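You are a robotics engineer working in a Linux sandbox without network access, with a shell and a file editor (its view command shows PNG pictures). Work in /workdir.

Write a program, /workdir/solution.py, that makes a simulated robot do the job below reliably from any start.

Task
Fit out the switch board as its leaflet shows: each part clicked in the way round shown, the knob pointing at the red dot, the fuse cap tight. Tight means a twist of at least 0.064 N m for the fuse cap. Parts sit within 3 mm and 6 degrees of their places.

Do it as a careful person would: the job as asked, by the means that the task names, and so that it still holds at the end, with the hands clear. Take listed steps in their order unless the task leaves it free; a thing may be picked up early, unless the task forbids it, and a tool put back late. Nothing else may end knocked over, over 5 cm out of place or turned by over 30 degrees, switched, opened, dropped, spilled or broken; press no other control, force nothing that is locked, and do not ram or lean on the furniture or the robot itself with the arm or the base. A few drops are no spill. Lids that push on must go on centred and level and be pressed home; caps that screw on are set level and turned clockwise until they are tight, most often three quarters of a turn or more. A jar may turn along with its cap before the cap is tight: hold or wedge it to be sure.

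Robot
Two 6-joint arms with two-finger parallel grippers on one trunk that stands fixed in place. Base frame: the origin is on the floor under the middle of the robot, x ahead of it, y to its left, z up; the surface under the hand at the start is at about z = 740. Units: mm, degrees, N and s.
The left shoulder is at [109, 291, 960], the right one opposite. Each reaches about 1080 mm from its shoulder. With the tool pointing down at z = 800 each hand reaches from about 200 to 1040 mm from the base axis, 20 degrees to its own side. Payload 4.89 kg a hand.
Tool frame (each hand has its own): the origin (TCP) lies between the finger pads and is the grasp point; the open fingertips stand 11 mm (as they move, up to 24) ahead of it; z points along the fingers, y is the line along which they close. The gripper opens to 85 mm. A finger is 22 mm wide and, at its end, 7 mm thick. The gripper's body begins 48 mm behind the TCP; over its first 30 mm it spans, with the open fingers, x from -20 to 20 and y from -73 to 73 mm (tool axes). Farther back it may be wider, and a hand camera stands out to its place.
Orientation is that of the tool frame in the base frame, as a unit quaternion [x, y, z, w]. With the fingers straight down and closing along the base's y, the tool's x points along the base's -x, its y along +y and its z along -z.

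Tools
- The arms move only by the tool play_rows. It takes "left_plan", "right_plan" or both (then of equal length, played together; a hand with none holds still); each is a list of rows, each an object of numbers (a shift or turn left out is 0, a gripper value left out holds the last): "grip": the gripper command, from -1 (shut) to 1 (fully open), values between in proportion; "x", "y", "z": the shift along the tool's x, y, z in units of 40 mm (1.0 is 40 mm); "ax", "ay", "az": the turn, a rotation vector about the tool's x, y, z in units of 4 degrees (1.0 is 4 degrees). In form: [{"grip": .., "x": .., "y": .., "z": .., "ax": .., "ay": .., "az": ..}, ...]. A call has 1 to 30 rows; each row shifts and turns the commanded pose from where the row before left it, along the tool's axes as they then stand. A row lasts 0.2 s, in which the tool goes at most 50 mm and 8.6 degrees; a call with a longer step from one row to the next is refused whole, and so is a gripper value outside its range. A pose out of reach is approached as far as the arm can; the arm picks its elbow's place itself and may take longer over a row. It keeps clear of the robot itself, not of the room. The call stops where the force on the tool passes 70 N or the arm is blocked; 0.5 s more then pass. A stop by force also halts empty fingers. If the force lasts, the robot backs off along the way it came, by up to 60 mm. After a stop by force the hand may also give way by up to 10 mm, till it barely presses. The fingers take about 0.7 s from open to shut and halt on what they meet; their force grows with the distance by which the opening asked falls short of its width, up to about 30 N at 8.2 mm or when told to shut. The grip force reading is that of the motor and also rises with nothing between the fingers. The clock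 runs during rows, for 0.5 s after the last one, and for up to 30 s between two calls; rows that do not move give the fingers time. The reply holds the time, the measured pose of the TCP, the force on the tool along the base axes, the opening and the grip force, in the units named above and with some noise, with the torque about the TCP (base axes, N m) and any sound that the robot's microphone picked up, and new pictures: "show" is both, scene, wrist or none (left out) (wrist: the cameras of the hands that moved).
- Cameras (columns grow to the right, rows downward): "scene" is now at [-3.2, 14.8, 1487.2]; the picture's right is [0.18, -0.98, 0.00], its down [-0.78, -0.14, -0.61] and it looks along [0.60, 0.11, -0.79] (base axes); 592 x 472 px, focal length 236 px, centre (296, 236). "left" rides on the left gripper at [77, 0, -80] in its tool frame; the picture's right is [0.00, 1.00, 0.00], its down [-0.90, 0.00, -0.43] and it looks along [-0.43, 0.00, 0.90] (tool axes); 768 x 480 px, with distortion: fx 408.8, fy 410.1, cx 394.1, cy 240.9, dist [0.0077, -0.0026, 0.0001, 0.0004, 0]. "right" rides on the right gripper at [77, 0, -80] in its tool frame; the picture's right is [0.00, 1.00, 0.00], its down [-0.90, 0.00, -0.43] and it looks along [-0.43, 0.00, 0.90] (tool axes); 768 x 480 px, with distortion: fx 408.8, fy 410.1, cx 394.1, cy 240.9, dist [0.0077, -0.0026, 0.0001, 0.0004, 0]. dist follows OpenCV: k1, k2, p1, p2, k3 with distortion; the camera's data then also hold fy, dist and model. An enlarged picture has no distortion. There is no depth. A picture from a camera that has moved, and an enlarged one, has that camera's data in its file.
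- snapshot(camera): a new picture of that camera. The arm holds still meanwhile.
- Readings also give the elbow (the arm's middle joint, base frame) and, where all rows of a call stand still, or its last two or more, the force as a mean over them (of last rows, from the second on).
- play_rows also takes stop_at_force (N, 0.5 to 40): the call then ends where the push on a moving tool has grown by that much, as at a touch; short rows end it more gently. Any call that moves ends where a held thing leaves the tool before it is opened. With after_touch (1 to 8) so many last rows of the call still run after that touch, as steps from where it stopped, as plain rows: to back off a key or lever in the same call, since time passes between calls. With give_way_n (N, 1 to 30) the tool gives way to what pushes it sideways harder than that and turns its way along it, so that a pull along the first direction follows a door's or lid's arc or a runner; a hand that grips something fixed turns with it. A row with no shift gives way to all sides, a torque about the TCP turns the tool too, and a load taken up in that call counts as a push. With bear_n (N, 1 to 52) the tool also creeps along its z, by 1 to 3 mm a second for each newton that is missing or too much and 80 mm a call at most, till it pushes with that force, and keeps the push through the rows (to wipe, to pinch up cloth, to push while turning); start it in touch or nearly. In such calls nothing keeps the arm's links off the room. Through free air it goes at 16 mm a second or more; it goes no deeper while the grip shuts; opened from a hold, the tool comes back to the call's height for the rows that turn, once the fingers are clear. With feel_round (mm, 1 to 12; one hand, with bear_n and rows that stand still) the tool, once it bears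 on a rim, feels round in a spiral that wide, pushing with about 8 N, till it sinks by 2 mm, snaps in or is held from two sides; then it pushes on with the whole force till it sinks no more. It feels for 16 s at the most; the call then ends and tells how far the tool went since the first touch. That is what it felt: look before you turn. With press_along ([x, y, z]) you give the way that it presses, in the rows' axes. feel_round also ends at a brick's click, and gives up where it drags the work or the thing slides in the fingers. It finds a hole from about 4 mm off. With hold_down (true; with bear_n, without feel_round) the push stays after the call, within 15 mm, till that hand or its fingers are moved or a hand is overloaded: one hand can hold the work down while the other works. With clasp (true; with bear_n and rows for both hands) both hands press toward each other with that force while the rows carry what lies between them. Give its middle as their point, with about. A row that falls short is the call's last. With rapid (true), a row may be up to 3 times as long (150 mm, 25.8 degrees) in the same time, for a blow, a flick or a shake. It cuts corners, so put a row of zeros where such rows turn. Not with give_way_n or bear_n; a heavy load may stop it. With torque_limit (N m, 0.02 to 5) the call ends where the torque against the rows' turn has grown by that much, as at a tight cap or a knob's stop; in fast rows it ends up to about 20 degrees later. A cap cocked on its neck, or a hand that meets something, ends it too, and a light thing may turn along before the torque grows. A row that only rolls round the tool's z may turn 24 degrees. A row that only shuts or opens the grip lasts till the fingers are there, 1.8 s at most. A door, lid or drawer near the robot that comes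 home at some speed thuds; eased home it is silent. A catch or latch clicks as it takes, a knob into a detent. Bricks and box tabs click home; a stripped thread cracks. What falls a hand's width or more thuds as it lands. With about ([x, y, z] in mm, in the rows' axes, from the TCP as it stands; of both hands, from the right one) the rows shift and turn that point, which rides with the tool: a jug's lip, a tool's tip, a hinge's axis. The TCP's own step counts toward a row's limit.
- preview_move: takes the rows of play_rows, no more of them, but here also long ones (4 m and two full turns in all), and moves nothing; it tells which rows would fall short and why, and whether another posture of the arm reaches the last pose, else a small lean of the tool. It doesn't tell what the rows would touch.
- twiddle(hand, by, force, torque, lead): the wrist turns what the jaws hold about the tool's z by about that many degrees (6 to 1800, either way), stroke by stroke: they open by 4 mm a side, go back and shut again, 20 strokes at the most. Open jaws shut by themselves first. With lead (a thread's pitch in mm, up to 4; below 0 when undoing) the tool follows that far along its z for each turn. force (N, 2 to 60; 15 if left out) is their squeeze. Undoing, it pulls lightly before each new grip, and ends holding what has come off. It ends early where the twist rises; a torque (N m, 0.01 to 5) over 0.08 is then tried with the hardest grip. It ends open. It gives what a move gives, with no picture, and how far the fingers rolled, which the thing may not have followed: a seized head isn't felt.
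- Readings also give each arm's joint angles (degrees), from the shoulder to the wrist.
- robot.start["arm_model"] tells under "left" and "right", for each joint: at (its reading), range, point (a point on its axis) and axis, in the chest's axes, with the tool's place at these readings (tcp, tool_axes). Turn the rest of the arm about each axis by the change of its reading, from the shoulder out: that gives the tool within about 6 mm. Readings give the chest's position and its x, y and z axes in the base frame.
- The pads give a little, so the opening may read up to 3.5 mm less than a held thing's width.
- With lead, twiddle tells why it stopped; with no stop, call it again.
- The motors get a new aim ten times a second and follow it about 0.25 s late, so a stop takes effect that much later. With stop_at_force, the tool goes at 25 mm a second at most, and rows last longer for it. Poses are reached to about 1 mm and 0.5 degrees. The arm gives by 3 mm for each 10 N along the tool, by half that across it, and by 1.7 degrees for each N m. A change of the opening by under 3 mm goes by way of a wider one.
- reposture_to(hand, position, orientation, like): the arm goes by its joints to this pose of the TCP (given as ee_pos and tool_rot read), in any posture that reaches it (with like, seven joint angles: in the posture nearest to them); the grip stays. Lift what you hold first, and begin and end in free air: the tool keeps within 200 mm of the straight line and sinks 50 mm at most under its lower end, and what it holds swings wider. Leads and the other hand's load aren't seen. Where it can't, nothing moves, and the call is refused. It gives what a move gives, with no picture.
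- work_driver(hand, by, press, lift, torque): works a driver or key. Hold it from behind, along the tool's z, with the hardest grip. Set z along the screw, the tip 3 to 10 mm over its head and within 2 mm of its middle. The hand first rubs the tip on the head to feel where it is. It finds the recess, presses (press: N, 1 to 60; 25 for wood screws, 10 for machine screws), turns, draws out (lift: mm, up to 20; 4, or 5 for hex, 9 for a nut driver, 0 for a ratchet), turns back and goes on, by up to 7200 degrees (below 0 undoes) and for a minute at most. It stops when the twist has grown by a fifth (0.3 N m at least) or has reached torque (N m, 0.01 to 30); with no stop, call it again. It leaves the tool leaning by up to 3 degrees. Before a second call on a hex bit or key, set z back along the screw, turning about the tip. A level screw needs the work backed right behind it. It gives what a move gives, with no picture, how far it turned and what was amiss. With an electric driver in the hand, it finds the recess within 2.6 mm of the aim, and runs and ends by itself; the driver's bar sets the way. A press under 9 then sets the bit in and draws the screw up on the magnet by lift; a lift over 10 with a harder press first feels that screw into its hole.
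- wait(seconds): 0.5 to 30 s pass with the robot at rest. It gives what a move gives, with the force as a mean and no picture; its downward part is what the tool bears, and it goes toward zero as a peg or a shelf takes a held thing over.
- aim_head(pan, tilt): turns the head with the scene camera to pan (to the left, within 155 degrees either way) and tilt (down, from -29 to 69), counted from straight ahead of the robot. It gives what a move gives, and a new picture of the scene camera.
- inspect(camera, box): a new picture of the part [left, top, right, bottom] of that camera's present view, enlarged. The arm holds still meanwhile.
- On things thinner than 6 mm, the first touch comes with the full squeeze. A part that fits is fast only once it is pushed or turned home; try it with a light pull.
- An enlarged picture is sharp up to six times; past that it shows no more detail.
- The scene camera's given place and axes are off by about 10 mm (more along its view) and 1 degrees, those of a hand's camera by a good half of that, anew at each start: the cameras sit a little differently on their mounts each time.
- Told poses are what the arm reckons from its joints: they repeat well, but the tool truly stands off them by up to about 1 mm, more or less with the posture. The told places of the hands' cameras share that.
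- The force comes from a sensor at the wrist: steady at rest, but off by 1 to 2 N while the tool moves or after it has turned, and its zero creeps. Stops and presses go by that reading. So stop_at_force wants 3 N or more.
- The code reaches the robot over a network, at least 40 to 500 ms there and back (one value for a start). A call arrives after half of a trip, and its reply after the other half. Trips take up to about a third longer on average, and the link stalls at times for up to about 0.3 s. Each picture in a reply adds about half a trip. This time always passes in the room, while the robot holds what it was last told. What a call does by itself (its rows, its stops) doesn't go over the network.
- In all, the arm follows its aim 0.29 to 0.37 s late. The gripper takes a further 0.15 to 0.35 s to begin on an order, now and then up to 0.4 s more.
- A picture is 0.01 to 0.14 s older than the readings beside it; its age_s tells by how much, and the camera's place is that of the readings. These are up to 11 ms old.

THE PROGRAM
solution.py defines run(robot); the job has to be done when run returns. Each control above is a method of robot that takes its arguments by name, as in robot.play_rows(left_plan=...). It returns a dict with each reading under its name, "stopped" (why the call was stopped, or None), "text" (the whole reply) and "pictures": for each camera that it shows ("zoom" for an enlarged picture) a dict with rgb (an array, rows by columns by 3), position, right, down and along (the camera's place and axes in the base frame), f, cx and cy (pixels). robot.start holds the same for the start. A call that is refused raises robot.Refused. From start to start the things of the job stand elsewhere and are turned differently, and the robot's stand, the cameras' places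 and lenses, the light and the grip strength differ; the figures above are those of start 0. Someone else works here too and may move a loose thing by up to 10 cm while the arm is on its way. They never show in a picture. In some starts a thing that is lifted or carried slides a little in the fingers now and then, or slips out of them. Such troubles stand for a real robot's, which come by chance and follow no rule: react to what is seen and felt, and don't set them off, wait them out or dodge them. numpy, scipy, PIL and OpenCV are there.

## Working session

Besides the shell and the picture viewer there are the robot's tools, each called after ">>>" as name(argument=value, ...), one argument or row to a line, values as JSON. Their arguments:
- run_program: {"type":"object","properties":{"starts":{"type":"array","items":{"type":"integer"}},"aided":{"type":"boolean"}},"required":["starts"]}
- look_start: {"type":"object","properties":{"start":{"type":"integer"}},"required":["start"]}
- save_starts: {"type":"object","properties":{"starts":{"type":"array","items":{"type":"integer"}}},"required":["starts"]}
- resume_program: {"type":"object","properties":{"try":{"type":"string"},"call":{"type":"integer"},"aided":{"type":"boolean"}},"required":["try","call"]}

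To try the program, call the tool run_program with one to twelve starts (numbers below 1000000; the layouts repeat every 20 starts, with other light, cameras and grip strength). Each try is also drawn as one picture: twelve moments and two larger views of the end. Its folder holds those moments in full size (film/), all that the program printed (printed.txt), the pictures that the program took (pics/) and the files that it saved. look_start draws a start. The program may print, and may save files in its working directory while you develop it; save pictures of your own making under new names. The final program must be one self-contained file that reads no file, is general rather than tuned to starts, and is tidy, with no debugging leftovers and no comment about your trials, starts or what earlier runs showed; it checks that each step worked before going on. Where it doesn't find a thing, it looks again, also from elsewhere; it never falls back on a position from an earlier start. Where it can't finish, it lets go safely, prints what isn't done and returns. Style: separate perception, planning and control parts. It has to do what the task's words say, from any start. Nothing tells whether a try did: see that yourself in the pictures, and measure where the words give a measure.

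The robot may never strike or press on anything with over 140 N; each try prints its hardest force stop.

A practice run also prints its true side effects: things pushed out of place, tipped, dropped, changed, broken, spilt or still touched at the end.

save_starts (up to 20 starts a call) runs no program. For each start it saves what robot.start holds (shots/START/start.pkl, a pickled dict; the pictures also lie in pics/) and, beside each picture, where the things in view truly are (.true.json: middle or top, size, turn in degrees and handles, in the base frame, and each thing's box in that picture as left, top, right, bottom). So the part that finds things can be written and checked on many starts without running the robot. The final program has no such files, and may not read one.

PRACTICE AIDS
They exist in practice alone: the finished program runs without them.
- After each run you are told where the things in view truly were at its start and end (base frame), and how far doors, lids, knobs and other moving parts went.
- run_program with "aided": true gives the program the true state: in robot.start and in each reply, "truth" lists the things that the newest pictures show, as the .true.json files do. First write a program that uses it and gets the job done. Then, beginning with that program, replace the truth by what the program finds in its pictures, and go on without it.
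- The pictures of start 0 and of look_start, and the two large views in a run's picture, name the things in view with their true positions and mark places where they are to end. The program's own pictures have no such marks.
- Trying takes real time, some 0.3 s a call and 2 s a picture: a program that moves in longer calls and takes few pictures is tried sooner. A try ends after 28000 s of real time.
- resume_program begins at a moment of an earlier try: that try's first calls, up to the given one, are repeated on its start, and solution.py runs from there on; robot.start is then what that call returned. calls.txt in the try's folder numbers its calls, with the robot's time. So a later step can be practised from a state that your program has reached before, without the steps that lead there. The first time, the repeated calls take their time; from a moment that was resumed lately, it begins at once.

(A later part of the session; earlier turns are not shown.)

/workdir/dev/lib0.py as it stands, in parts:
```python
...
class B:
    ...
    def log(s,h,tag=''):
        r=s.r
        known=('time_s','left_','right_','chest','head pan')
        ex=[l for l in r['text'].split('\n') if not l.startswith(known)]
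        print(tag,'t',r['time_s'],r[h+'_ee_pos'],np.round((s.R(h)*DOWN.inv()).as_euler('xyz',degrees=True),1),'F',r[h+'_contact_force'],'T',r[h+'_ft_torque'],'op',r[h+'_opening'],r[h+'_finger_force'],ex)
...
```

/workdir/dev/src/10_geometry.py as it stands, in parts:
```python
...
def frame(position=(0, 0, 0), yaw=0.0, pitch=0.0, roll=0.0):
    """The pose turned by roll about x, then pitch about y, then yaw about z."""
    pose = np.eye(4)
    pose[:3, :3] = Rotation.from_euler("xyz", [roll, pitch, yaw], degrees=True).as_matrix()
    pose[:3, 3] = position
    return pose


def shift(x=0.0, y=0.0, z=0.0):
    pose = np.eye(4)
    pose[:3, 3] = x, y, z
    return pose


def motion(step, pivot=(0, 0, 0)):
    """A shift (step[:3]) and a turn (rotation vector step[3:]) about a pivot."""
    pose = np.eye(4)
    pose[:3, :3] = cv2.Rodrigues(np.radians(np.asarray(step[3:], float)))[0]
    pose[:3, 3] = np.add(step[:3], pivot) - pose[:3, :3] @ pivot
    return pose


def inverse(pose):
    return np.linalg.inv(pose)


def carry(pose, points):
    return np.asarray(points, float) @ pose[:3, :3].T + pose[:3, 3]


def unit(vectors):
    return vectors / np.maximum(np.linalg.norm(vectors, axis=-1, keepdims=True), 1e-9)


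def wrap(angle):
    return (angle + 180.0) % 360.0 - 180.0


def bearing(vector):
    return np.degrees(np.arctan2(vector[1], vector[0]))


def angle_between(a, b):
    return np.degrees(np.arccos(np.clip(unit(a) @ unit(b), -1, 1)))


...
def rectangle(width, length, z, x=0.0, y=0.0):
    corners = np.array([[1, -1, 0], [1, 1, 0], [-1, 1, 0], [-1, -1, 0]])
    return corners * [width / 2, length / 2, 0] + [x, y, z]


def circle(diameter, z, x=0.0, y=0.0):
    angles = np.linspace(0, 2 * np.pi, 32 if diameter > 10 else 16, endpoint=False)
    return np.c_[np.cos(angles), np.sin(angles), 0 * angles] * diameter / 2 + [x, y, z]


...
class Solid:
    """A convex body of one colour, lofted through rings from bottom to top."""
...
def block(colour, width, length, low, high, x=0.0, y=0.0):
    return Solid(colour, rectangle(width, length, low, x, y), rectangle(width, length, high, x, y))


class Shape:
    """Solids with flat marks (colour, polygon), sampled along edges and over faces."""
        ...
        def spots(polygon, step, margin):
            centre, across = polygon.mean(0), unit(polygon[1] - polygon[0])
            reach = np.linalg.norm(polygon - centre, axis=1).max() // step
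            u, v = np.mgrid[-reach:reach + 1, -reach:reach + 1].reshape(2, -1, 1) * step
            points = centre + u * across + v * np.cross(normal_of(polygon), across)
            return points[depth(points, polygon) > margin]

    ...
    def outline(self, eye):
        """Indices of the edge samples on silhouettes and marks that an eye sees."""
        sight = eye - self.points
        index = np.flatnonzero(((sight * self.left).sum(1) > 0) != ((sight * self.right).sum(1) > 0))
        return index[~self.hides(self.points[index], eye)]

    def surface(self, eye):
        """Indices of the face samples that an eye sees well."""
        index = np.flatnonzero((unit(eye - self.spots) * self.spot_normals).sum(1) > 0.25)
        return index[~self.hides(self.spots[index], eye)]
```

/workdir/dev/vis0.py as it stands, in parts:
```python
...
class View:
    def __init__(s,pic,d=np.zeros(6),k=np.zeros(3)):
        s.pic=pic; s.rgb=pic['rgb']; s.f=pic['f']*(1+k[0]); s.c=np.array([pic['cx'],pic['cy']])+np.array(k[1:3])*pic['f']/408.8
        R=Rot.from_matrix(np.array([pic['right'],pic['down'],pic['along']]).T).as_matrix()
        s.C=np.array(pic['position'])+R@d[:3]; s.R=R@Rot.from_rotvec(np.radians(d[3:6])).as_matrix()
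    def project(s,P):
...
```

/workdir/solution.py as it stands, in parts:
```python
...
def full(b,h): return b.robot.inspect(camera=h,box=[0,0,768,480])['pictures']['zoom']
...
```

```bash
cd /workdir; cat > dev/src/20_catalogue.py <<'E'
# =============================================================================
# Catalogue: what the things look like, and where the leaflet puts them
# =============================================================================

BLACK, DARK, SLATE, GREY = (35, 35, 35), (75, 75, 77), (128, 128, 130), (168, 169, 172)
PALE, WHITE, METAL, BROWN = (205, 205, 200), (235, 235, 232), (190, 190, 190), (85, 72, 55)
RED, ORANGE, YELLOW, BRASS = (185, 48, 42), (235, 135, 38), (225, 185, 45), (190, 145, 40)

MODULE_HEIGHT, MODULE_SUNK = 32.0, 22.0     # a module sinks into its slot up to its head
PANEL_HEIGHT, SLOT_PITCH, ROW = 57.0, 22.5, 35.0
PLATE_HEIGHT, PLATE_BAR = 9.0, 23.0
TRAY_FLOOR = 4.0
FUSE_STAND = shift(0, -95, TRAY_FLOOR)      # in the frame of its tray


def bevelled(colour, width, length, low, high, bevel, tilt=np.eye(4)):
    """A block with a bevel round its top, which may slope."""
    brim = carry(shift(z=high) @ tilt, rectangle(width, length, -bevel))
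    top = carry(shift(z=high) @ tilt, rectangle(width - 2 * bevel, length - 2 * bevel, 0))
    return Solid(colour, brim * [1, 1, 0] + [0, 0, low], brim, top)


def drum(colour, diameter, low, high, bevel=0.0):
    rings = [circle(diameter, low), circle(diameter, high - bevel)]
    return Solid(colour, *rings, *([circle(diameter - 2 * bevel, high)] if bevel else []))


def module(units, solids=(), marks=(), colour=DARK, bevel=1.0):
    width = units * SLOT_PITCH
    body = Solid(PALE, rectangle(width - 7, 36, 0), rectangle(width - 3, 40, 2),
                 rectangle(width - 3, 40, MODULE_SUNK))
    head = bevelled(colour, width - 0.5, 45, MODULE_SUNK, MODULE_HEIGHT, bevel)
    screws = [(BRASS, carry(frame((0, side * 20.1, 11), roll=-side * 90), circle(6, 0)))
              for side in (1, -1)]
    return Shape([body, head, *solids], [*screws, *marks])


def rocker_module(colour):
    tilt = frame(roll=-4.5)
    bar = carry(shift(z=34.75) @ tilt, rectangle(8, 3, 0, y=-11.75))
    return module(1, [bevelled(colour, 17, 36, 31.9, 34.65, 0.8, tilt)], [(WHITE, bar)])


def regulator_module():
    dots = [(RED, 90, 5.6), (WHITE, 30, 1.6), (WHITE, -30, 2.0), (WHITE, -90, 2.5),
            (WHITE, -150, 3.0), (WHITE, 150, 3.4)]
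    return module(2, [drum(PALE, 6.2, 32, 41, 1)],
                  [(colour, carry(frame(yaw=angle), circle(size, 32.1, x=18)))
                   for colour, angle, size in dots])


def socket_module():
    holes = [(7.8, 0, 11), (4.6, 9.4, -1), (4.6, -9.4, -1), (5.6, 9.4, -10), (5.6, -9.4, -10)]
    return module(2, marks=[(SLATE, rectangle(38.7, 39, 32.1))]
                  + [(BLACK, circle(size, 32.15, x, y)) for size, x, y in holes])


def plate_shape():
    rim = 80 - 2 * ROW + PLATE_BAR / 2
    return Shape([block(BLACK, 200, PLATE_BAR, 0, PLATE_HEIGHT)]
                 + [block(BLACK, 200, rim, 0, PLATE_HEIGHT, y=s * (80 - rim / 2)) for s in (1, -1)]
                 + [block(BLACK, 32, 160, 0, PLATE_HEIGHT, x=s * 84) for s in (1, -1)], spacing=4)


def tray_shape(width, height, fittings=()):
    walls = [block(WHITE, width, 4, 0, height, y=s * 138) for s in (1, -1)]
    walls += [block(WHITE, 4, 280, 0, height, x=s * (width / 2 - 2)) for s in (1, -1)]
    return Shape([block(WHITE, width, 280, 0, TRAY_FLOOR), *walls, *fittings], spacing=6)


def leaflet_shape():
    """A sheet of four by three pictures that leans back on a stand."""
    sheet = frame((0, -96.5, 1), roll=62)
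    board = Solid(WHITE, *(carry(sheet, rectangle(420, 297, z, y=148.5)) for z in (-2, 0)))
    stand = Solid(GREY, rectangle(330, 180, 0, y=6), rectangle(330, 2, 200, y=16))
    cells = [(WHITE, carry(sheet, rectangle(100.5, 83, 0.1, x, y)))
             for x in (-152, -50.7, 50.7, 152) for y in (49, 133, 217)]
    return Shape([board, stand], cells, spacing=20)


@dataclass(eq=False)
class Kind:
    """A sort of thing.  Its frame has the origin under its middle and z up."""
    name: str
    shape: Shape
    turns: tuple = (0,)     # the turns about z that leave it the same


ROUND = tuple(range(0, 360, 15))
SWITCH = Kind("light switch", rocker_module(DARK))
POWER = Kind("power switch", rocker_module(RED))
HOLDER = Kind("fuse holder", module(1, [drum(BRASS, 12.1, 32, 38)], bevel=0.4, marks=[
    (YELLOW, rectangle(15.8, 4.2, 32.1, y=-16.5)), (BROWN, circle(9.4, 38.05))]))
LAMP = Kind("indicator lamp", module(1, [bevelled(ORANGE, 14, 26, 31.9, 34, 1)]), (0, 180))
BLANK = Kind("blank module", module(1, colour=GREY), (0, 180))
REGULATOR = Kind("fan regulator", regulator_module())
SOCKET = Kind("socket module", socket_module())
PLATE = Kind("face plate", plate_shape(), (0, 180))
FUSE = Kind("fuse", Shape([drum(METAL, 6.3, 0, 6), drum(WHITE, 6.1, 6, 26),
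                           drum(METAL, 6.3, 26, 32)], spacing=1), ROUND)
CAP = Kind("fuse cap", Shape([drum(YELLOW, 19, 0, 18, 1)], [(BROWN, circle(13, -0.05)[::-1])]), ROUND)
KNOB = Kind("regulator knob", Shape([drum(METAL, 26.7, 0, 15, 1)], [
    (METAL, circle(24.7, 15.05)), (RED, rectangle(2.2, 10.2, 15.2, y=7)),
    (BLACK, circle(8, -0.05)[::-1])]))
MODULE_TRAY = Kind("module tray", tray_shape(240, 14), (0, 180))
PLATE_TRAY = Kind("plate tray", tray_shape(250, 18, [
    block(WHITE, 8, 140, 0, 16, -80, 40), block(WHITE, 8, 140, 0, 16, 80, 40),
    block(WHITE, 22, 22, 0, 17, 0, -95)]))
LEAFLET = Kind("leaflet", leaflet_shape())
NARROW, WIDE = (SWITCH, POWER, HOLDER, LAMP, BLANK), (REGULATOR, SOCKET)
MODULES = NARROW + WIDE

# The leaflet's steps 2 to 6 as (kind, column, row), with the panel's arrow along +y.
SLOTS = [(SWITCH, -2.5, 1), (SWITCH, -1.5, 1), (SWITCH, -0.5, 1), (SWITCH, 0.5, 1),
         (REGULATOR, 2, 1), (LAMP, -1.5, -1), (HOLDER, -2.5, -1), (POWER, -0.5, -1),
         (BLANK, 2.5, -1), (SOCKET, 1, -1)]


def slot_pose(column, row):
    """Where a module sits, in the frame of the panel."""
    return shift(column * SLOT_PITCH, row * ROW, PANEL_HEIGHT - MODULE_SUNK)


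def panel_shape():
    slots = [(BLACK, rectangle(SLOT_PITCH * (1 + (kind in WIDE)) - 2.3, 40.7, PANEL_HEIGHT + 0.05,
                               column * SLOT_PITCH, row * ROW)) for kind, column, row in SLOTS]
    arrow = (YELLOW, np.array([[-9, 82, 18.1], [9, 82, 18.1], [0, 96, 18.1]]))
    return Shape([block(BROWN, 260, 200, 0, 18), block(PALE, 186, 146, 18, PANEL_HEIGHT)],
                 [*slots, arrow], spacing=4)


PANEL = Kind("mounting panel", panel_shape())


def resting(shape, pitch=0.0, roll=0.0):
    """The pose of a shape that lies, so turned, on the floor z = 0 over the origin."""
    pose = frame(pitch=pitch, roll=roll) @ shift(*-shape.middle)
    return shift(z=-carry(pose, shape.corners)[:, 2].min()) @ pose


@dataclass(eq=False)
class Thing:
    kind: Kind
    pose: np.ndarray
    score: float = 1.0

    @property
    def middle(self):
        return carry(self.pose, self.kind.shape.middle)

    @property
    def tilt(self):
        return angle_between(self.pose[:3, 2], UP)

    def distance(self, points):
        return self.kind.shape.distance(carry(inverse(self.pose), points))

    def hides(self, points, eye):
        back = inverse(self.pose)
        return self.kind.shape.hides(carry(back, points), carry(back, eye))


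def fingertip_reach(opening):
    """How far the fingertips stand ahead of the TCP."""
    return np.interp(opening, [0, 6, 20, 30, 45, 60, 70, 85],
                     [23.8, 24.1, 24.1, 23.6, 21.9, 18.9, 16.3, 11.0])


def finger_solids(opening):
    """Pads, fingers and links in the tool frame."""
    tip, solids = fingertip_reach(opening), []
    for side in (1, -1):
        for width, inner, outer, front, back in ((22.6, -0.3, 7.6, -0.3, 38), (16, 0, 15, 3, 40),
                                                 (30, 0, 22, 30, 50), (39, 0, 48, 42, 75)):
            solids.append(block(BLACK, width, outer - inner, tip - back, tip - front,
                                y=side * (opening + inner + outer) / 2))
    return solids


E
cat > dev/src/30_perception.py <<'E'
# =============================================================================
# Perception
# =============================================================================


class Camera:
    """What is learnt of a hand camera: its error on the mount and its colour cast."""

    def __init__(self):
        self.mount = np.eye(4)
        self.balance = np.ones(3)


class View:
    """An undistorted picture of a hand camera."""

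    def __init__(self, picture, camera, tool, opening):
        self.camera, self.tool, self.fingers = camera, tool, finger_solids(opening)
        self.told = shift(*picture["position"])
        axes = np.array([picture["right"], picture["down"], picture["along"]]).T
        self.told[:3, :3] = Rotation.from_matrix(axes).as_matrix()
        self.focal = picture["f"]
        self.centre = np.array([picture["cx"], picture["cy"]]) - 0.5
        self.image = cv2.GaussianBlur(np.asarray(picture["rgb"], np.float32), (0, 0), 0.7)
        self.size = np.array(self.image.shape[1::-1])
        grain = np.median(np.linalg.norm(self.image[::4, 2:] - self.image[::4, :-2], axis=2)) / 2
        self.faint = max(2.0, 2.5 * grain)      # the slope of an edge that is just made out
        self.covers = []                        # things that may hide others
        self._edgels = None

    @property
    def pose(self):
        return self.told @ self.camera.mount

    @property
    def eye(self):
        return self.pose[:3, 3]

    def project(self, points):
        pose = self.pose
        local = (points - pose[:3, 3]) @ pose[:3, :3]
        return self.centre + self.focal * local[..., :2] / np.maximum(local[..., 2:], 1.0)

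    def on_level(self, pixels, height):
        """The points at a given height that lie behind some pixels."""
        rays = np.c_[(pixels - self.centre) / self.focal, np.ones(len(pixels))] @ self.pose[:3, :3].T
        return self.eye + rays * (height - self.eye[2]) / np.minimum(rays[:, 2:], -1e-3)

    def scale(self, point):
        """Pixels to the mm at a point."""
        return self.focal / np.linalg.norm(point - self.eye)

    def sees(self, points, but=None):
        """Which points are in the picture and not hidden, other than by the shape `but`."""
        pixels = self.project(points)
        seen = ((pixels > 3) & (pixels < self.size - 4)).all(1)
        index, back = np.flatnonzero(seen), inverse(self.tool)
        local, eye = carry(back, points[index]), carry(back, self.eye)
        hidden = [solid.hides(local, eye) for solid in self.fingers]
        hidden += [thing.hides(points[index], self.eye) for thing in self.covers
                   if thing.kind.shape is not but]
        seen[index] = ~np.any(hidden, axis=0)
        return seen

    def colours(self, points):
        return sample(self.image, self.project(points)) * self.camera.balance

    @property
    def edgels(self):
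        """The picture's edge pixels: places, tangents and strengths from 0 to 1."""
        if self._edgels is None:
            dx, dy = (cv2.Sobel(self.image, cv2.CV_32F, *order) for order in ((1, 0), (0, 1)))
            v, u = np.nonzero(cv2.Canny(np.int16(4 * dx), np.int16(4 * dy), 14 * self.faint,
                                        28 * self.faint, L2gradient=True))
            dx, dy = dx[v, u] / 8, dy[v, u] / 8
            angle = 0.5 * np.arctan2(2 * (dx * dy).sum(1), (dx * dx - dy * dy).sum(1))
            slope = np.sqrt((dx * dx + dy * dy).sum(1))
            self._edgels = (np.c_[u, v].astype(float), np.c_[-np.sin(angle), np.cos(angle)],
                            slope / (slope + self.faint))
        return self._edgels


def sample(image, pixels):
    """The image's values at pixels of any array shape."""
    flat = np.float32(pixels).reshape(-1, 2)
    padded = np.zeros((len(flat) // 512 + 1, 512, 2), np.float32)
    padded.reshape(-1, 2)[:len(flat)] = flat
    values = cv2.remap(image, padded, None, cv2.INTER_LINEAR).reshape(-1, image.shape[2])
    return values[:len(flat)].reshape(*pixels.shape[:-1], image.shape[2])


def doubled(tangents):
    """Directions with their angles doubled, so that opposite ones are equal."""
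    x, y = np.moveaxis(unit(tangents), -1, 0)
    return np.stack([x * x - y * y, 2 * x * y], axis=-1)


def splat(cells, tangents, weights, size):
    """A two-channel image of oriented strokes."""
    index = np.round(cells).astype(int)
    inside = ((index >= 0) & (index < size)).all(1)
    flat = index[inside, 1] * size[0] + index[inside, 0]
    values = (doubled(tangents) * weights[:, None])[inside]
    channels = [np.bincount(flat, values[:, c], size[0] * size[1]) for c in (0, 1)]
    return np.float32(np.stack(channels, -1)).reshape(size[1], size[0], 2)


def ridges(strokes, width):
    """Strokes blurred to ridges whose crests are 1 at the most."""
    field = cv2.GaussianBlur(strokes, (0, 0), width) * np.float32(width * np.sqrt(2 * np.pi))
    return field / np.maximum(cv2.magnitude(field[..., 0], field[..., 1]), 1)[..., None]


def visible_outline(shape, pose, view):
    """Points, tangents and lengths of the edges that a view should show of a shape."""
    index = shape.outline(carry(inverse(pose), view.eye))
    index = index[view.sees(carry(pose, shape.points[index]), but=shape)]
    return carry(pose, shape.points[index]), shape.tangents[index] @ pose[:3, :3].T, shape.lengths[index]


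def match_edges(view, points, tangents, reach):
    """The picture's edges within `reach` mm of the points: pixels, normals and strengths."""
    pixels = view.project(points)
    along = unit(view.project(points + 0.1 * tangents) - pixels)
    normals = along[:, ::-1] * [-1, 1]
    half = max(1.5, reach * view.scale(points.mean(0)))
    offsets = np.arange(-np.ceil(half) - 1, np.ceil(half) + 1.1, 0.5)
    lines = pixels[:, None] + offsets[:, None] * normals[:, None]
    profile = sum(sample(view.image, lines + side * along[:, None]) for side in (-1.2, 0, 1.2)) / 3
    slope = np.linalg.norm(profile[:, 2:] - profile[:, :-2], axis=2)
    before, here, after = slope[:, :-2], slope[:, 1:-1], slope[:, 2:]
    strength = np.where((here >= before) & (here > after), here ** 2 / (here ** 2 + view.faint ** 2), 0)
    merit = strength * here ** 0.3 * np.exp(-0.8 * (offsets[2:-2] / half) ** 2)
    best = (np.arange(len(points)), merit.argmax(1))
    bend = np.minimum(before - 2 * here + after, -1e-6)
    found = offsets[2:-2][best[1]] + 0.25 * np.clip(((before - after) / bend)[best], -1, 1)
    return pixels + found[:, None] * normals, normals, strength[best]


def fit(shape, pose, views, freedom, reaches, axes=None):
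    """Draws a shape's pose onto the edges in the views.

    `freedom` tells how far it may be off along and about the three axes of
    `axes`, by default those of the base through the shape's middle.
    """
    axes = shift(*carry(pose, shape.middle)) if axes is None else axes
    local, step = inverse(axes) @ pose, np.zeros(6)
    stiffness = np.diag(1 / np.square(freedom))
    for reach in reaches:
        rows, gaps, weights, blurs = [], [], [], []
        for view in views:
            points, tangents, lengths = visible_outline(shape, pose, view)
            if len(points) < 8:
                continue
            pixels, normals, strengths = match_edges(view, points, tangents, reach)
            across = unit(np.cross(tangents, points - view.eye))
            base = view.project(points)
            gain = ((view.project(points + across) - base) * normals).sum(1)
            gaps.append(((pixels - base) * normals).sum(1) / np.where(np.abs(gain) < 0.05, 1, gain))
            across = across @ axes[:3, :3]
            levers = carry(inverse(axes), points) - step[:3]
            rows.append(np.c_[across, np.radians(np.cross(levers, across))])
            blur = max(0.12, 0.4 / view.scale(points.mean(0)))
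            weights.append(strengths * lengths / 10 / blur ** 2)
            blurs.append(np.full(len(points), max(blur, reach / 4)))
        if not rows:
            break
        rows, gaps, weights, blurs = map(np.concatenate, (rows, gaps, weights, blurs))
        change = np.zeros(6)
        for slack in (3, 1.5, 1, 1):
            weighted = rows.T * weights / (1 + ((gaps - rows @ change) / (slack * blurs)) ** 2)
            change = np.linalg.solve(weighted @ rows + stiffness, weighted @ gaps - stiffness @ step)
        step += change
        pose = axes @ motion(step) @ local
    return pose


def scan(shape, pose, views, steps, tolerance, axes=None):
    """The pose, of those that lie `steps` off the given one, that has most edges under it."""
    axes = shift(*carry(pose, shape.middle)) if axes is None else axes
    moves = np.tile(np.eye(4), (len(steps), 1, 1))
    moves[:, :3, :3] = Rotation.from_rotvec(steps[:, 3:], degrees=True).as_matrix()
    moves[:, :3, 3] = steps[:, :3]
    moves = axes @ moves @ inverse(axes)
    merit = -1e-6 * np.abs(steps).sum(1)
    for view in views:
        points, tangents, lengths = visible_outline(shape, pose, view)
        if len(points) < 8:
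            continue
        every = slice(None, None, len(points) // 100 + 1)
        field = ridges(splat(*view.edgels, view.size), max(1.0, tolerance * view.scale(points.mean(0))))
        for batch in np.array_split(np.arange(len(steps)), len(steps) // 2000 + 1):
            turns = moves[batch, :3, :3].transpose(0, 2, 1)
            moved = points[every] @ turns + moves[batch, None, :3, 3]
            pixels = view.project(moved)
            directions = doubled(view.project(moved + tangents[every] @ turns) - pixels)
            merit[batch] += (sample(field, pixels) * directions).sum(2) @ lengths[every] * every.step
    return moves[merit.argmax()] @ pose


def lattice(**spans):
    """All steps (x, y, z, rx, ry, rz) within the spans, each given as (limit, stride)."""
    ranges = [spans.get(name, (0, 1)) for name in ("x", "y", "z", "rx", "ry", "rz")]
    grids = [np.arange(-(limit // stride), limit // stride + 1) * stride for limit, stride in ranges]
    return np.stack(np.meshgrid(*grids), -1).reshape(-1, 6).astype(float)


def support(shape, pose, views, slack=0.5):
    """The share of a shape's expected edges that the views bear out."""
    found, expected = 0.0, 10.0
    for view in views:
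        points, tangents, lengths = visible_outline(shape, pose, view)
        if len(points) >= 8:
            pixels, _, strengths = match_edges(view, points, tangents, slack)
            gaps = np.linalg.norm(pixels - view.project(points), axis=1)
            width = max(1.0, slack * view.scale(points.mean(0)))
            found += (lengths * strengths / (1 + (gaps / width) ** 4)).sum()
            expected += lengths.sum()
    return found / expected


def tint(colours):
    """Lightness and two chroma values, scaled so that 1 is a clear difference."""
    level = colours.mean(-1)
    return np.stack([np.log(level + 20) / 0.4,
                     (colours[..., 0] - colours[..., 1]) / (level + 40) / 0.25,
                     (colours[..., 1] - colours[..., 2]) / (level + 40) / 0.3], -1)


def discord(shape, pose, views):
    """How badly the views' colours disagree with a shape, from 0 to 1, allowing for glare."""
    costs = []
    for view in views:
        index = shape.surface(carry(inverse(pose), view.eye))
        index = index[view.sees(carry(pose, shape.spots[index]), but=shape)]
        if len(index) < 8:
            continue
        upward = np.clip(shape.spot_normals[index] @ pose[2, :3], 0, 1)
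        colours = shape.spot_colours[index]
        _, group, counts = np.unique(colours @ [1, 2, 4] + 0.5 * (upward > 0.7),
                                     return_inverse=True, return_counts=True)
        weights = np.maximum(counts[group], 6) ** -0.6
        glares = np.array([0, 0.12, 0.25, 0.4])
        lit = colours * (0.62 + 0.38 * upward[:, None])
        expected = lit + (255 - lit) * (glares[:, None] * (upward > 0.7))[..., None]
        gaps = tint(view.colours(carry(pose, shape.spots[index]))) - tint(expected)
        gaps[..., 0] -= np.clip(np.median(gaps[..., 0], axis=1, keepdims=True), -1.3, 0.6)
        squares = (gaps ** 2).sum(-1)
        costs.append(((squares / (1 + squares)) @ weights / weights.sum() + 0.1 * glares).min())
    return np.mean(costs) if costs else 1.0


def judged(kind, pose, views):
    """A thing with its score: near 1 where the views show just that, under 0.3 where not."""
    return Thing(kind, pose, support(kind.shape, pose, views) - discord(kind.shape, pose, views))


def best_views(views, point, count=3, but=None):
    """The views that show the surroundings of a point best."""
    probes = point + np.array([[0, 0, 0], [15, 0, 0], [-15, 0, 0], [0, 15, 0], [0, -15, 0]])
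    merits = [view.sees(probes, but).mean() ** 3 * view.scale(point) * unit(view.eye - point)[2]
              for view in views]
    return [views[i] for i in np.argsort(merits)[::-1][:count] if merits[i] > 0.15 * max(merits)]


class Plan:
    """A part of the table as several views show it from above, level by level."""

    def __init__(self, views, low, high, cell):
        self.views, self.low, self.cell = views, np.array(low[:2], float), cell
        self.size = ((np.array(high[:2]) - self.low) / cell).astype(int) + 1
        self._levels = {}

    def points(self, height, stride=1):
        v, u = np.mgrid[:self.size[1]:stride, :self.size[0]:stride]
        return np.dstack([self.low + np.dstack([u, v]) * self.cell, np.full(u.shape, float(height))])

    def coverage(self, view, height):
        points = self.points(height, 4)
        seen = np.float32(view.sees(points.reshape(-1, 3))).reshape(points.shape[:2])
        return cv2.resize(seen, tuple(self.size))

    def edges(self, height):
        """The views' mean edges on a level; those that truly lie there coincide."""
        height = 3 * round(height / 3)
        if height not in self._levels:
            total, count = 0.0, 0.0
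            for view in self.views:
                pixels, tangents, strengths = view.edgels
                start = view.on_level(pixels, height)[:, :2]
                strokes = (view.on_level(pixels + tangents, height)[:, :2] - start) / self.cell
                field = splat((start - self.low) / self.cell, strokes,
                              strengths * np.linalg.norm(strokes, axis=1), self.size)
                seen = self.coverage(view, height)[..., None]
                total, count = total + ridges(field, 0.8) * seen, count + seen
            self._levels[height] = np.float32(total / np.maximum(count, 1))
        return self._levels[height]

    def places(self, shape, rest, floor, period, least, most):
        """Where the top of a shape, lying as `rest`, may be: (merit, pose), best first."""
        index = shape.outline(carry(inverse(rest), [0, 0, 2000]))
        points, tangents = carry(rest, shape.points[index]), shape.tangents[index] @ rest[:3, :3].T
        top = points[:, 2] > points[:, 2].max() - 7
        points, tangents, lengths = points[top], tangents[top], shape.lengths[index][top]
        half = int(np.linalg.norm(points[:, :2], axis=1).max() / self.cell) + 1
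        edges = np.pad(self.edges(floor + np.median(points[:, 2])), ((half, half), (half, half), (0, 0)))
        merit, yaws = np.zeros(self.size[::-1], np.float32), np.zeros(self.size[::-1])
        for yaw in np.linspace(0, period, int(np.radians(period) * half / 2) + 1, endpoint=False):
            turn = frame(yaw=yaw)
            pattern = splat(carry(turn, points)[:, :2] / self.cell + half, carry(turn, tangents)[:, :2],
                            lengths / lengths.sum(), (2 * half + 1,) * 2)
            response = cv2.matchTemplate(edges, pattern, cv2.TM_CCORR)
            yaws[response > merit] = yaw
            merit = np.maximum(merit, response)
        peaks = np.argwhere((merit == ndimage.maximum_filter(merit, 5)) & (merit > least))
        peaks = sorted(map(tuple, peaks), key=lambda peak: -merit[peak])[:most]
        return [(merit[v, u], frame((*(self.low + np.array([u, v]) * self.cell), floor), yaws[v, u]) @ rest)
                for v, u in peaks]


ON_TABLE = (20, 20, 3, 0.05, 0.05, 20)      # freedoms of a thing that lies flat
PROPPED = (20, 20, 6, 5, 5, 20)             # and of one that may lie askew


def find_large(kind, plan, floor, freedom=ON_TABLE, tries=4):
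    """The likeliest place of the panel, the plate or a tray, or None."""
    shape, found = kind.shape, []
    for _, pose in plan.places(shape, resting(shape), floor, 180, 0.1, tries):
        views = best_views(plan.views, carry(pose, shape.middle), 4, but=shape)
        for turn in (0,) if 180 in kind.turns else (0, 180):
            fitted = fit(shape, pose @ frame(yaw=turn), views, freedom, (9, 6, 4, 2.5, 1.5))
            found.append(Thing(kind, fitted, support(shape, fitted, views, 2) - discord(shape, fitted, views)))
    return max(found, key=lambda thing: thing.score, default=None)


def find_leaflet(views, table):
    """The leaflet, which faces the robot from the back of the table."""
    shape, found = LEAFLET.shape, []
    for x in (870, 1000, 1130):
        pose = frame((x, 0, table), -90)
        found.append(scan(shape, pose, views, lattice(x=(70, 7), y=(280, 7), rz=(8, 2)), 5))
    found = [fit(shape, pose, views, (20, 20, 0.1, 0.05, 0.05, 10), (8, 5, 3)) for pose in found]
    return max((Thing(LEAFLET, pose, support(shape, pose, views, 2)) for pose in found),
               key=lambda thing: thing.score)


@dataclass
class Family:
    """Small parts of one outline, and the ways they lie as (pitch, roll, period of yaw)."""
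    outline: Shape
    kinds: tuple
    turns: tuple
    ways: tuple


FAMILIES = [
    Family(BLANK.shape, NARROW, (0, 180), ((0, 0, 180), (86.4, 0, 360), (0, 83, 360), (180, 0, 180))),
    Family(module(2), WIDE, (0, 90, 180, 270), ((0, 0, 90), (85, 0, 360), (180, 0, 90))),
    Family(CAP.shape, (CAP,), (0,), ((0, 0, 0), (90, 0, 360), (180, 0, 0))),
    Family(Shape(KNOB.shape.solids), (KNOB,), tuple(range(0, 360, 12)),
           ((0, 0, 0), (90, 0, 360), (180, 0, 0))),
    Family(FUSE.shape, (FUSE,), (0,), ((90, 0, 180),)),
]
LIKELY, SURE = 0.33, 0.55       # scores of things


def identify(family, pose, views):
    """Which of a family lies about at a pose, and just how; None if there is no such outline."""
    freedom = ON_TABLE if pose[2, 2] > 0.99 else (20, 20, 3, 1, 1, 20)
    pose = fit(family.outline, pose, views, freedom, (2.5, 1.5, 1))
    if support(family.outline, pose, views) < 0.35:
        return None
    options = [(kind, pose @ frame(yaw=turn)) for kind in family.kinds for turn in family.turns
               if turn == 0 or turn not in kind.turns]
    kind, pose = min(options, key=lambda option: discord(option[0].shape, option[1], views))
    return judged(kind, fit(kind.shape, pose, views, freedom, (1.5, 0.8, 0.5)), views)


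def overlap(a, b):
    return min(a.distance(b.middle), b.distance(a.middle)) < 3 or np.linalg.norm(a.middle - b.middle) < 14


def find_parts(plan, table, kinds, fixtures=()):
    """The small parts of the given kinds and their like that lie on the table or in a tray."""
    places = []
    for family in FAMILIES:
        if set(family.kinds) & set(kinds):
            for pitch, roll, period in family.ways:
                rest = resting(family.outline, pitch, roll)
                places += [(merit + 0.3 * (pitch == roll == 0), family, pose) for merit, pose
                           in plan.places(family.outline, rest, table + TRAY_FLOOR / 2, period, 0.27, 60)]
    found = []
    for _, family, pose in sorted(places, key=lambda place: -place[0]):
        middle = carry(pose, family.outline.middle)
        if (any(thing.distance(middle) < 2 for thing in fixtures)
                or any(thing.score > SURE and thing.distance(middle) < 9 for thing in found)):
            continue
        thing = identify(family, pose, best_views(plan.views, middle + 10 * UP))
        if thing and thing.score > LIKELY:
            found.append(thing)
    kept = []
    for thing in sorted(found, key=lambda thing: -thing.score):
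        if not any(overlap(thing, other) for other in kept):
            kept.append(thing)
    return kept


def calibrate(camera, views, panel):
    """Sets a camera's mount and colour balance from its views of the panel; gives the panel."""
    shape, sightings = PANEL.shape, []
    for view in views:
        pose = scan(shape, panel.pose, [view], lattice(x=(18, 2), y=(18, 2), z=(8, 8), rz=(2, 2)), 2)
        pose = fit(shape, pose, [view], (20, 20, 20, 3, 3, 5), (3, 2, 1, 0.6, 0.6))
        if support(shape, pose, [view]) < 0.6:
            return None
        points = visible_outline(shape, pose, view)[0]
        points = points[carry(inverse(pose), points)[:, 2] > PANEL_HEIGHT - 1][::4]
        sightings.append((view, carry(inverse(pose), points), view.project(points)))

    def gaps(x):
        camera.mount = motion(x[:6])
        pose = panel.pose @ motion(x[6:], (0, 0, PANEL_HEIGHT))
        misses = [(view.project(carry(pose, points)) - pixels).ravel() * 2 / np.sqrt(len(points))
                  for view, points, pixels in sightings]
        return np.concatenate([*misses, x[:3] / 8, x[3:6] / 1.5, np.degrees(pose[:2, 2]) / 0.3])

    x = least_squares(gaps, np.zeros(12)).x
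    if np.linalg.norm(gaps(x)) > 6:
        camera.mount = np.eye(4)
        return None
    pose = panel.pose @ motion(x[6:], (0, 0, PANEL_HEIGHT))
    middle_bar = carry(pose, [(along, 0, PANEL_HEIGHT) for along in range(-60, 61, 10)])
    grey = np.median([sample(view.image, view.project(middle_bar)) for view in views], axis=(0, 1))
    camera.balance = grey.mean() / grey
    return Thing(PANEL, pose)


E
cat > dev/common.py <<'E'
import os
os.environ['OMP_NUM_THREADS']='1'; os.environ['OPENBLAS_NUM_THREADS']='1'
import glob,pickle,time,sys,json
for _f in sorted(glob.glob('/workdir/dev/src/*.py')): exec(compile(open(_f).read(),_f,'exec'))
cv2.setNumThreads(1)
np.set_printoptions(precision=2,suppress=True,linewidth=170)
NOM=np.eye(4); NOM[:3,:3]=Rotation.from_matrix(np.array([[0,1,0],[-.9027,0,-.4302],[-.4302,0,.9027]]).T).as_matrix(); NOM[:3,3]=[77,0,-80]
def mkview(pic,cam,op=85):
    v=View(pic,cam,np.eye(4),op); v.tool=v.told@inverse(NOM); return v
def load(s):
    D=pickle.load(open(glob.glob(f'/workdir/runs/00[67]_start{s}/data.pkl')[0],'rb'))
    cams={h:Camera() for h in ('left','right')}
    S=[mkview(p,cams[h]) for h,p in D['survey']]
    C={h:[mkview(p,cams[h]) for hh,p in D['cal'] if hh==h] for h in cams}
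    T=list({(t['name'],tuple(t['centre'])):t for t in D['truth']}.values())
    return cams,S,C,T
def draw(view,things,sc=1):
    im=cv2.resize(np.uint8(view.image.clip(0,255))[:,:,::-1],None,fx=sc,fy=sc,interpolation=cv2.INTER_CUBIC)
    for t in things:
        P,Tn,L=visible_outline(t.kind.shape,t.pose,view)
        for a,b in zip((view.project(P-Tn*L[:,None]*.25)+.5)*sc-.5,(view.project(P+Tn*L[:,None]*.25)+.5)*sc-.5):
            cv2.line(im,tuple(np.int32(a*16)),tuple(np.int32(b*16)),(255,0,255),1,cv2.LINE_AA,4)
    return im
def cmp(t,T):
    g=min((g for g in T if 'size' in g and (max(g['size'])>100)==(t.kind.shape.radius>60) and ('tray' in g['name'])==('tray' in t.kind.name)),key=lambda g:np.linalg.norm(t.middle-g['centre']))
    dy=min((wrap(bearing(t.pose[:3,0])-g['yaw']+k) for k in t.kind.turns),key=abs)
    return g,t.middle-g['centre'],dy
E
cat > dev/t4.py <<'E'
exec(open('/workdir/dev/common.py').read())
for s in map(int,sys.argv[1:]):
    cams,S,C,T=load(s); t0=time.time()
    plan=Plan(S,(300,-400),(1000,400),4)
    panel=find_large(PANEL,plan,740); t1=time.time()
    o=f'{s} panel0 {panel.score:.2f} {cmp(panel,T)[2]:.1f}'
    for h in cams:
        p=calibrate(cams[h],C[h],panel); o+=f' {h[0]} {cmp(p,T)[1] if p else None}'
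    t2=time.time()
    plan=Plan(S,(300,-650),(1100,650),3)
    L=[p,find_large(PLATE,plan,756,PROPPED),find_large(MODULE_TRAY,plan,740),find_large(PLATE_TRAY,plan,740)]; t3=time.time()
    L+=[find_leaflet(S[:4],740)]
    for t in L[1:]: g,d,dy=cmp(t,T); o+=f' | {t.kind.name[:6]} {t.score:.2f} {np.round(d).astype(int)} {dy:.0f}'
    print(o,np.diff([t0,t1,t2,t3,time.time()]).round(1),flush=True)
cv2.imwrite('dev/m.png',np.vstack([np.hstack([draw(S[i],L) for i in r]) for r in ((1,0),(5,4))]))
E
python3 dev/t4.py 26 28 20
```

```text
26 panel0 0.47 -0.2 l [0.19 0.8  0.95] r [ 0.1  -0.22 -0.68] | face p 0.58 [ 1 -1 -2] 0 | module 0.64 [ 1  0 -4] 0 | plate  0.44 [ 0  1 -7] 1 | leafle 0.79 [ 4 -1 -1] 0 [1.  0.6 3.8 1.5]
28 panel0 0.69 0.3 l [1.   0.9  0.95] r [0.61 1.1  0.29] | face p 0.62 [ 2  0 -2] -0 | module 0.63 [ 3  3 -4] -0 | plate  0.59 [ 0  0 -9] 0 | leafle 0.80 [4 2 0] 0 [1.  0.5 3.5 1.3]
20 panel0 0.33 0.4 l [-0.11 -0.2  -0.04] r [ 0.36 -0.79 -0.99] | face p 0.58 [ 1  0 -2] -0 | module 0.62 [-1  1 -5] 0 | plate  0.50 [  0  -1 -11] 0 | leafle 0.78 [ 6 -1  0] 0 [0.9 0.5 3.5 1.4]
```

View /workdir/dev/m.png

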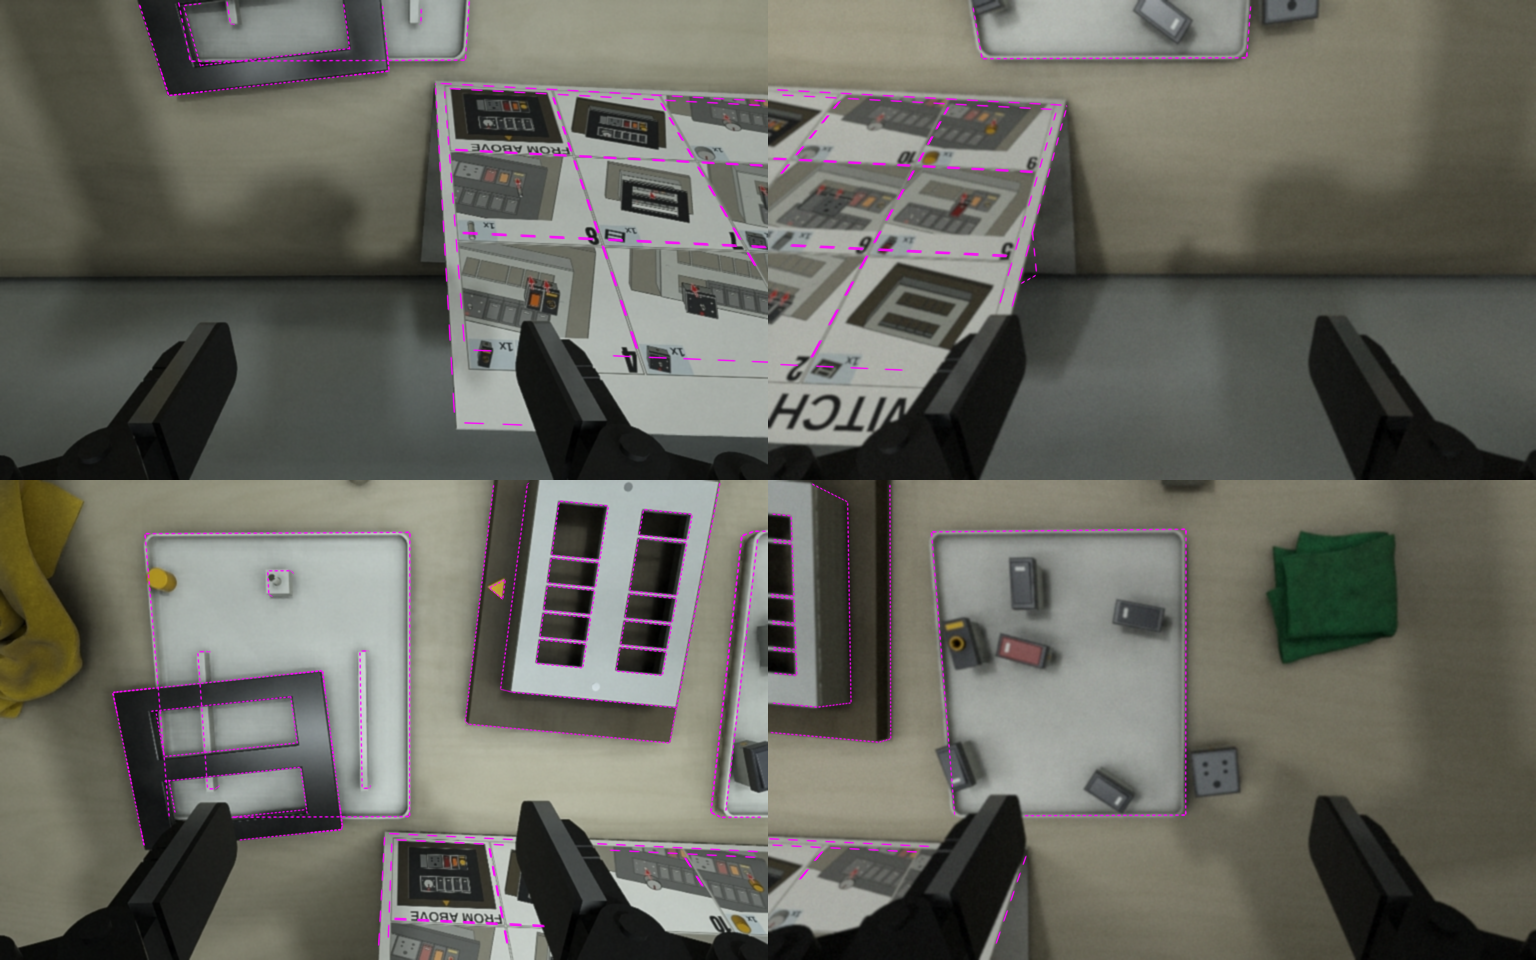

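```bash
cd /workdir; cat > dev/t5.py <<'E'
exec(open('/workdir/dev/common.py').read())
cams,S,C,T=load(20)
panel=find_large(PANEL,Plan(S,(300,-400),(1000,400),4),740)
for h in cams: calibrate(cams[h],C[h],panel)
print('wall',S[1].on_level(np.array([[100,277],[400,277],[421,262]]),740),S[0].on_level(np.array([[1076-768,274]]),740))
D=pickle.load(open('runs/006_start20/data.pkl','rb'))
def rect(v,T,w,h,res):
    x,y=np.meshgrid((np.arange(int(w*res))+.5)/res-w/2,h/2-(np.arange(int(h*res))+.5)/res)
    im=np.uint8(sample(v.image,v.project(x[...,None]*T[:3,0]+y[...,None]*T[:3,1]+T[:3,3])))[:,:,::-1].copy()
    for x in range(-200,201,10):
        cv2.line(im,(int((x+w/2)*res),0),(int((x+w/2)*res),8 if x%50 else 20),(0,0,255)); cv2.line(im,(0,int((x+h/2)*res)),(8 if x%50 else 20,int((x+h/2)*res)),(0,0,255))
    return im
print('rails',S[5].on_level(np.array([[202,651-480],[208,790-480],[362,651-480],[364,788-480]]),756)-[628,-225,0])
print('rails',S[3].on_level(S[3].project(np.array([[700,-145,756.]])),756))
a=rect(S[5],frame((628,-225,754),-90),300,320,2)
b=cv2.resize(cv2.imread('runs/002_start0/pics/002_scene.png'),(803,640))
cv2.imwrite('dev/m.png',np.hstack([a,b]))
print(open('runs/002_start0/pics/002_scene.json').read())
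E
python3 dev/t5.py
```

```text
wall [[1000.07 -507.06  740.  ]
 [ 999.95 -157.75  740.  ]
 [ 980.12 -133.86  740.  ]] [[997.88 285.26 740.  ]]
rails [[-29.09 -75.47 756.  ]
 [109.08 -78.55 756.  ]
 [-29.05  78.2  756.  ]
 [106.9   78.71 756.  ]]
rails [[ 700. -145.  756.]]
{"position": [15.8, 3.5, 1518.8], "right": [0.0339, -0.9994, 0.0], "down": [-0.5434, -0.0184, -0.8393], "along": [0.8388, 0.0284, -0.5437], "f": 235.5, "cx": 296.0, "cy": 236.0, "age_s": 0.025}
```

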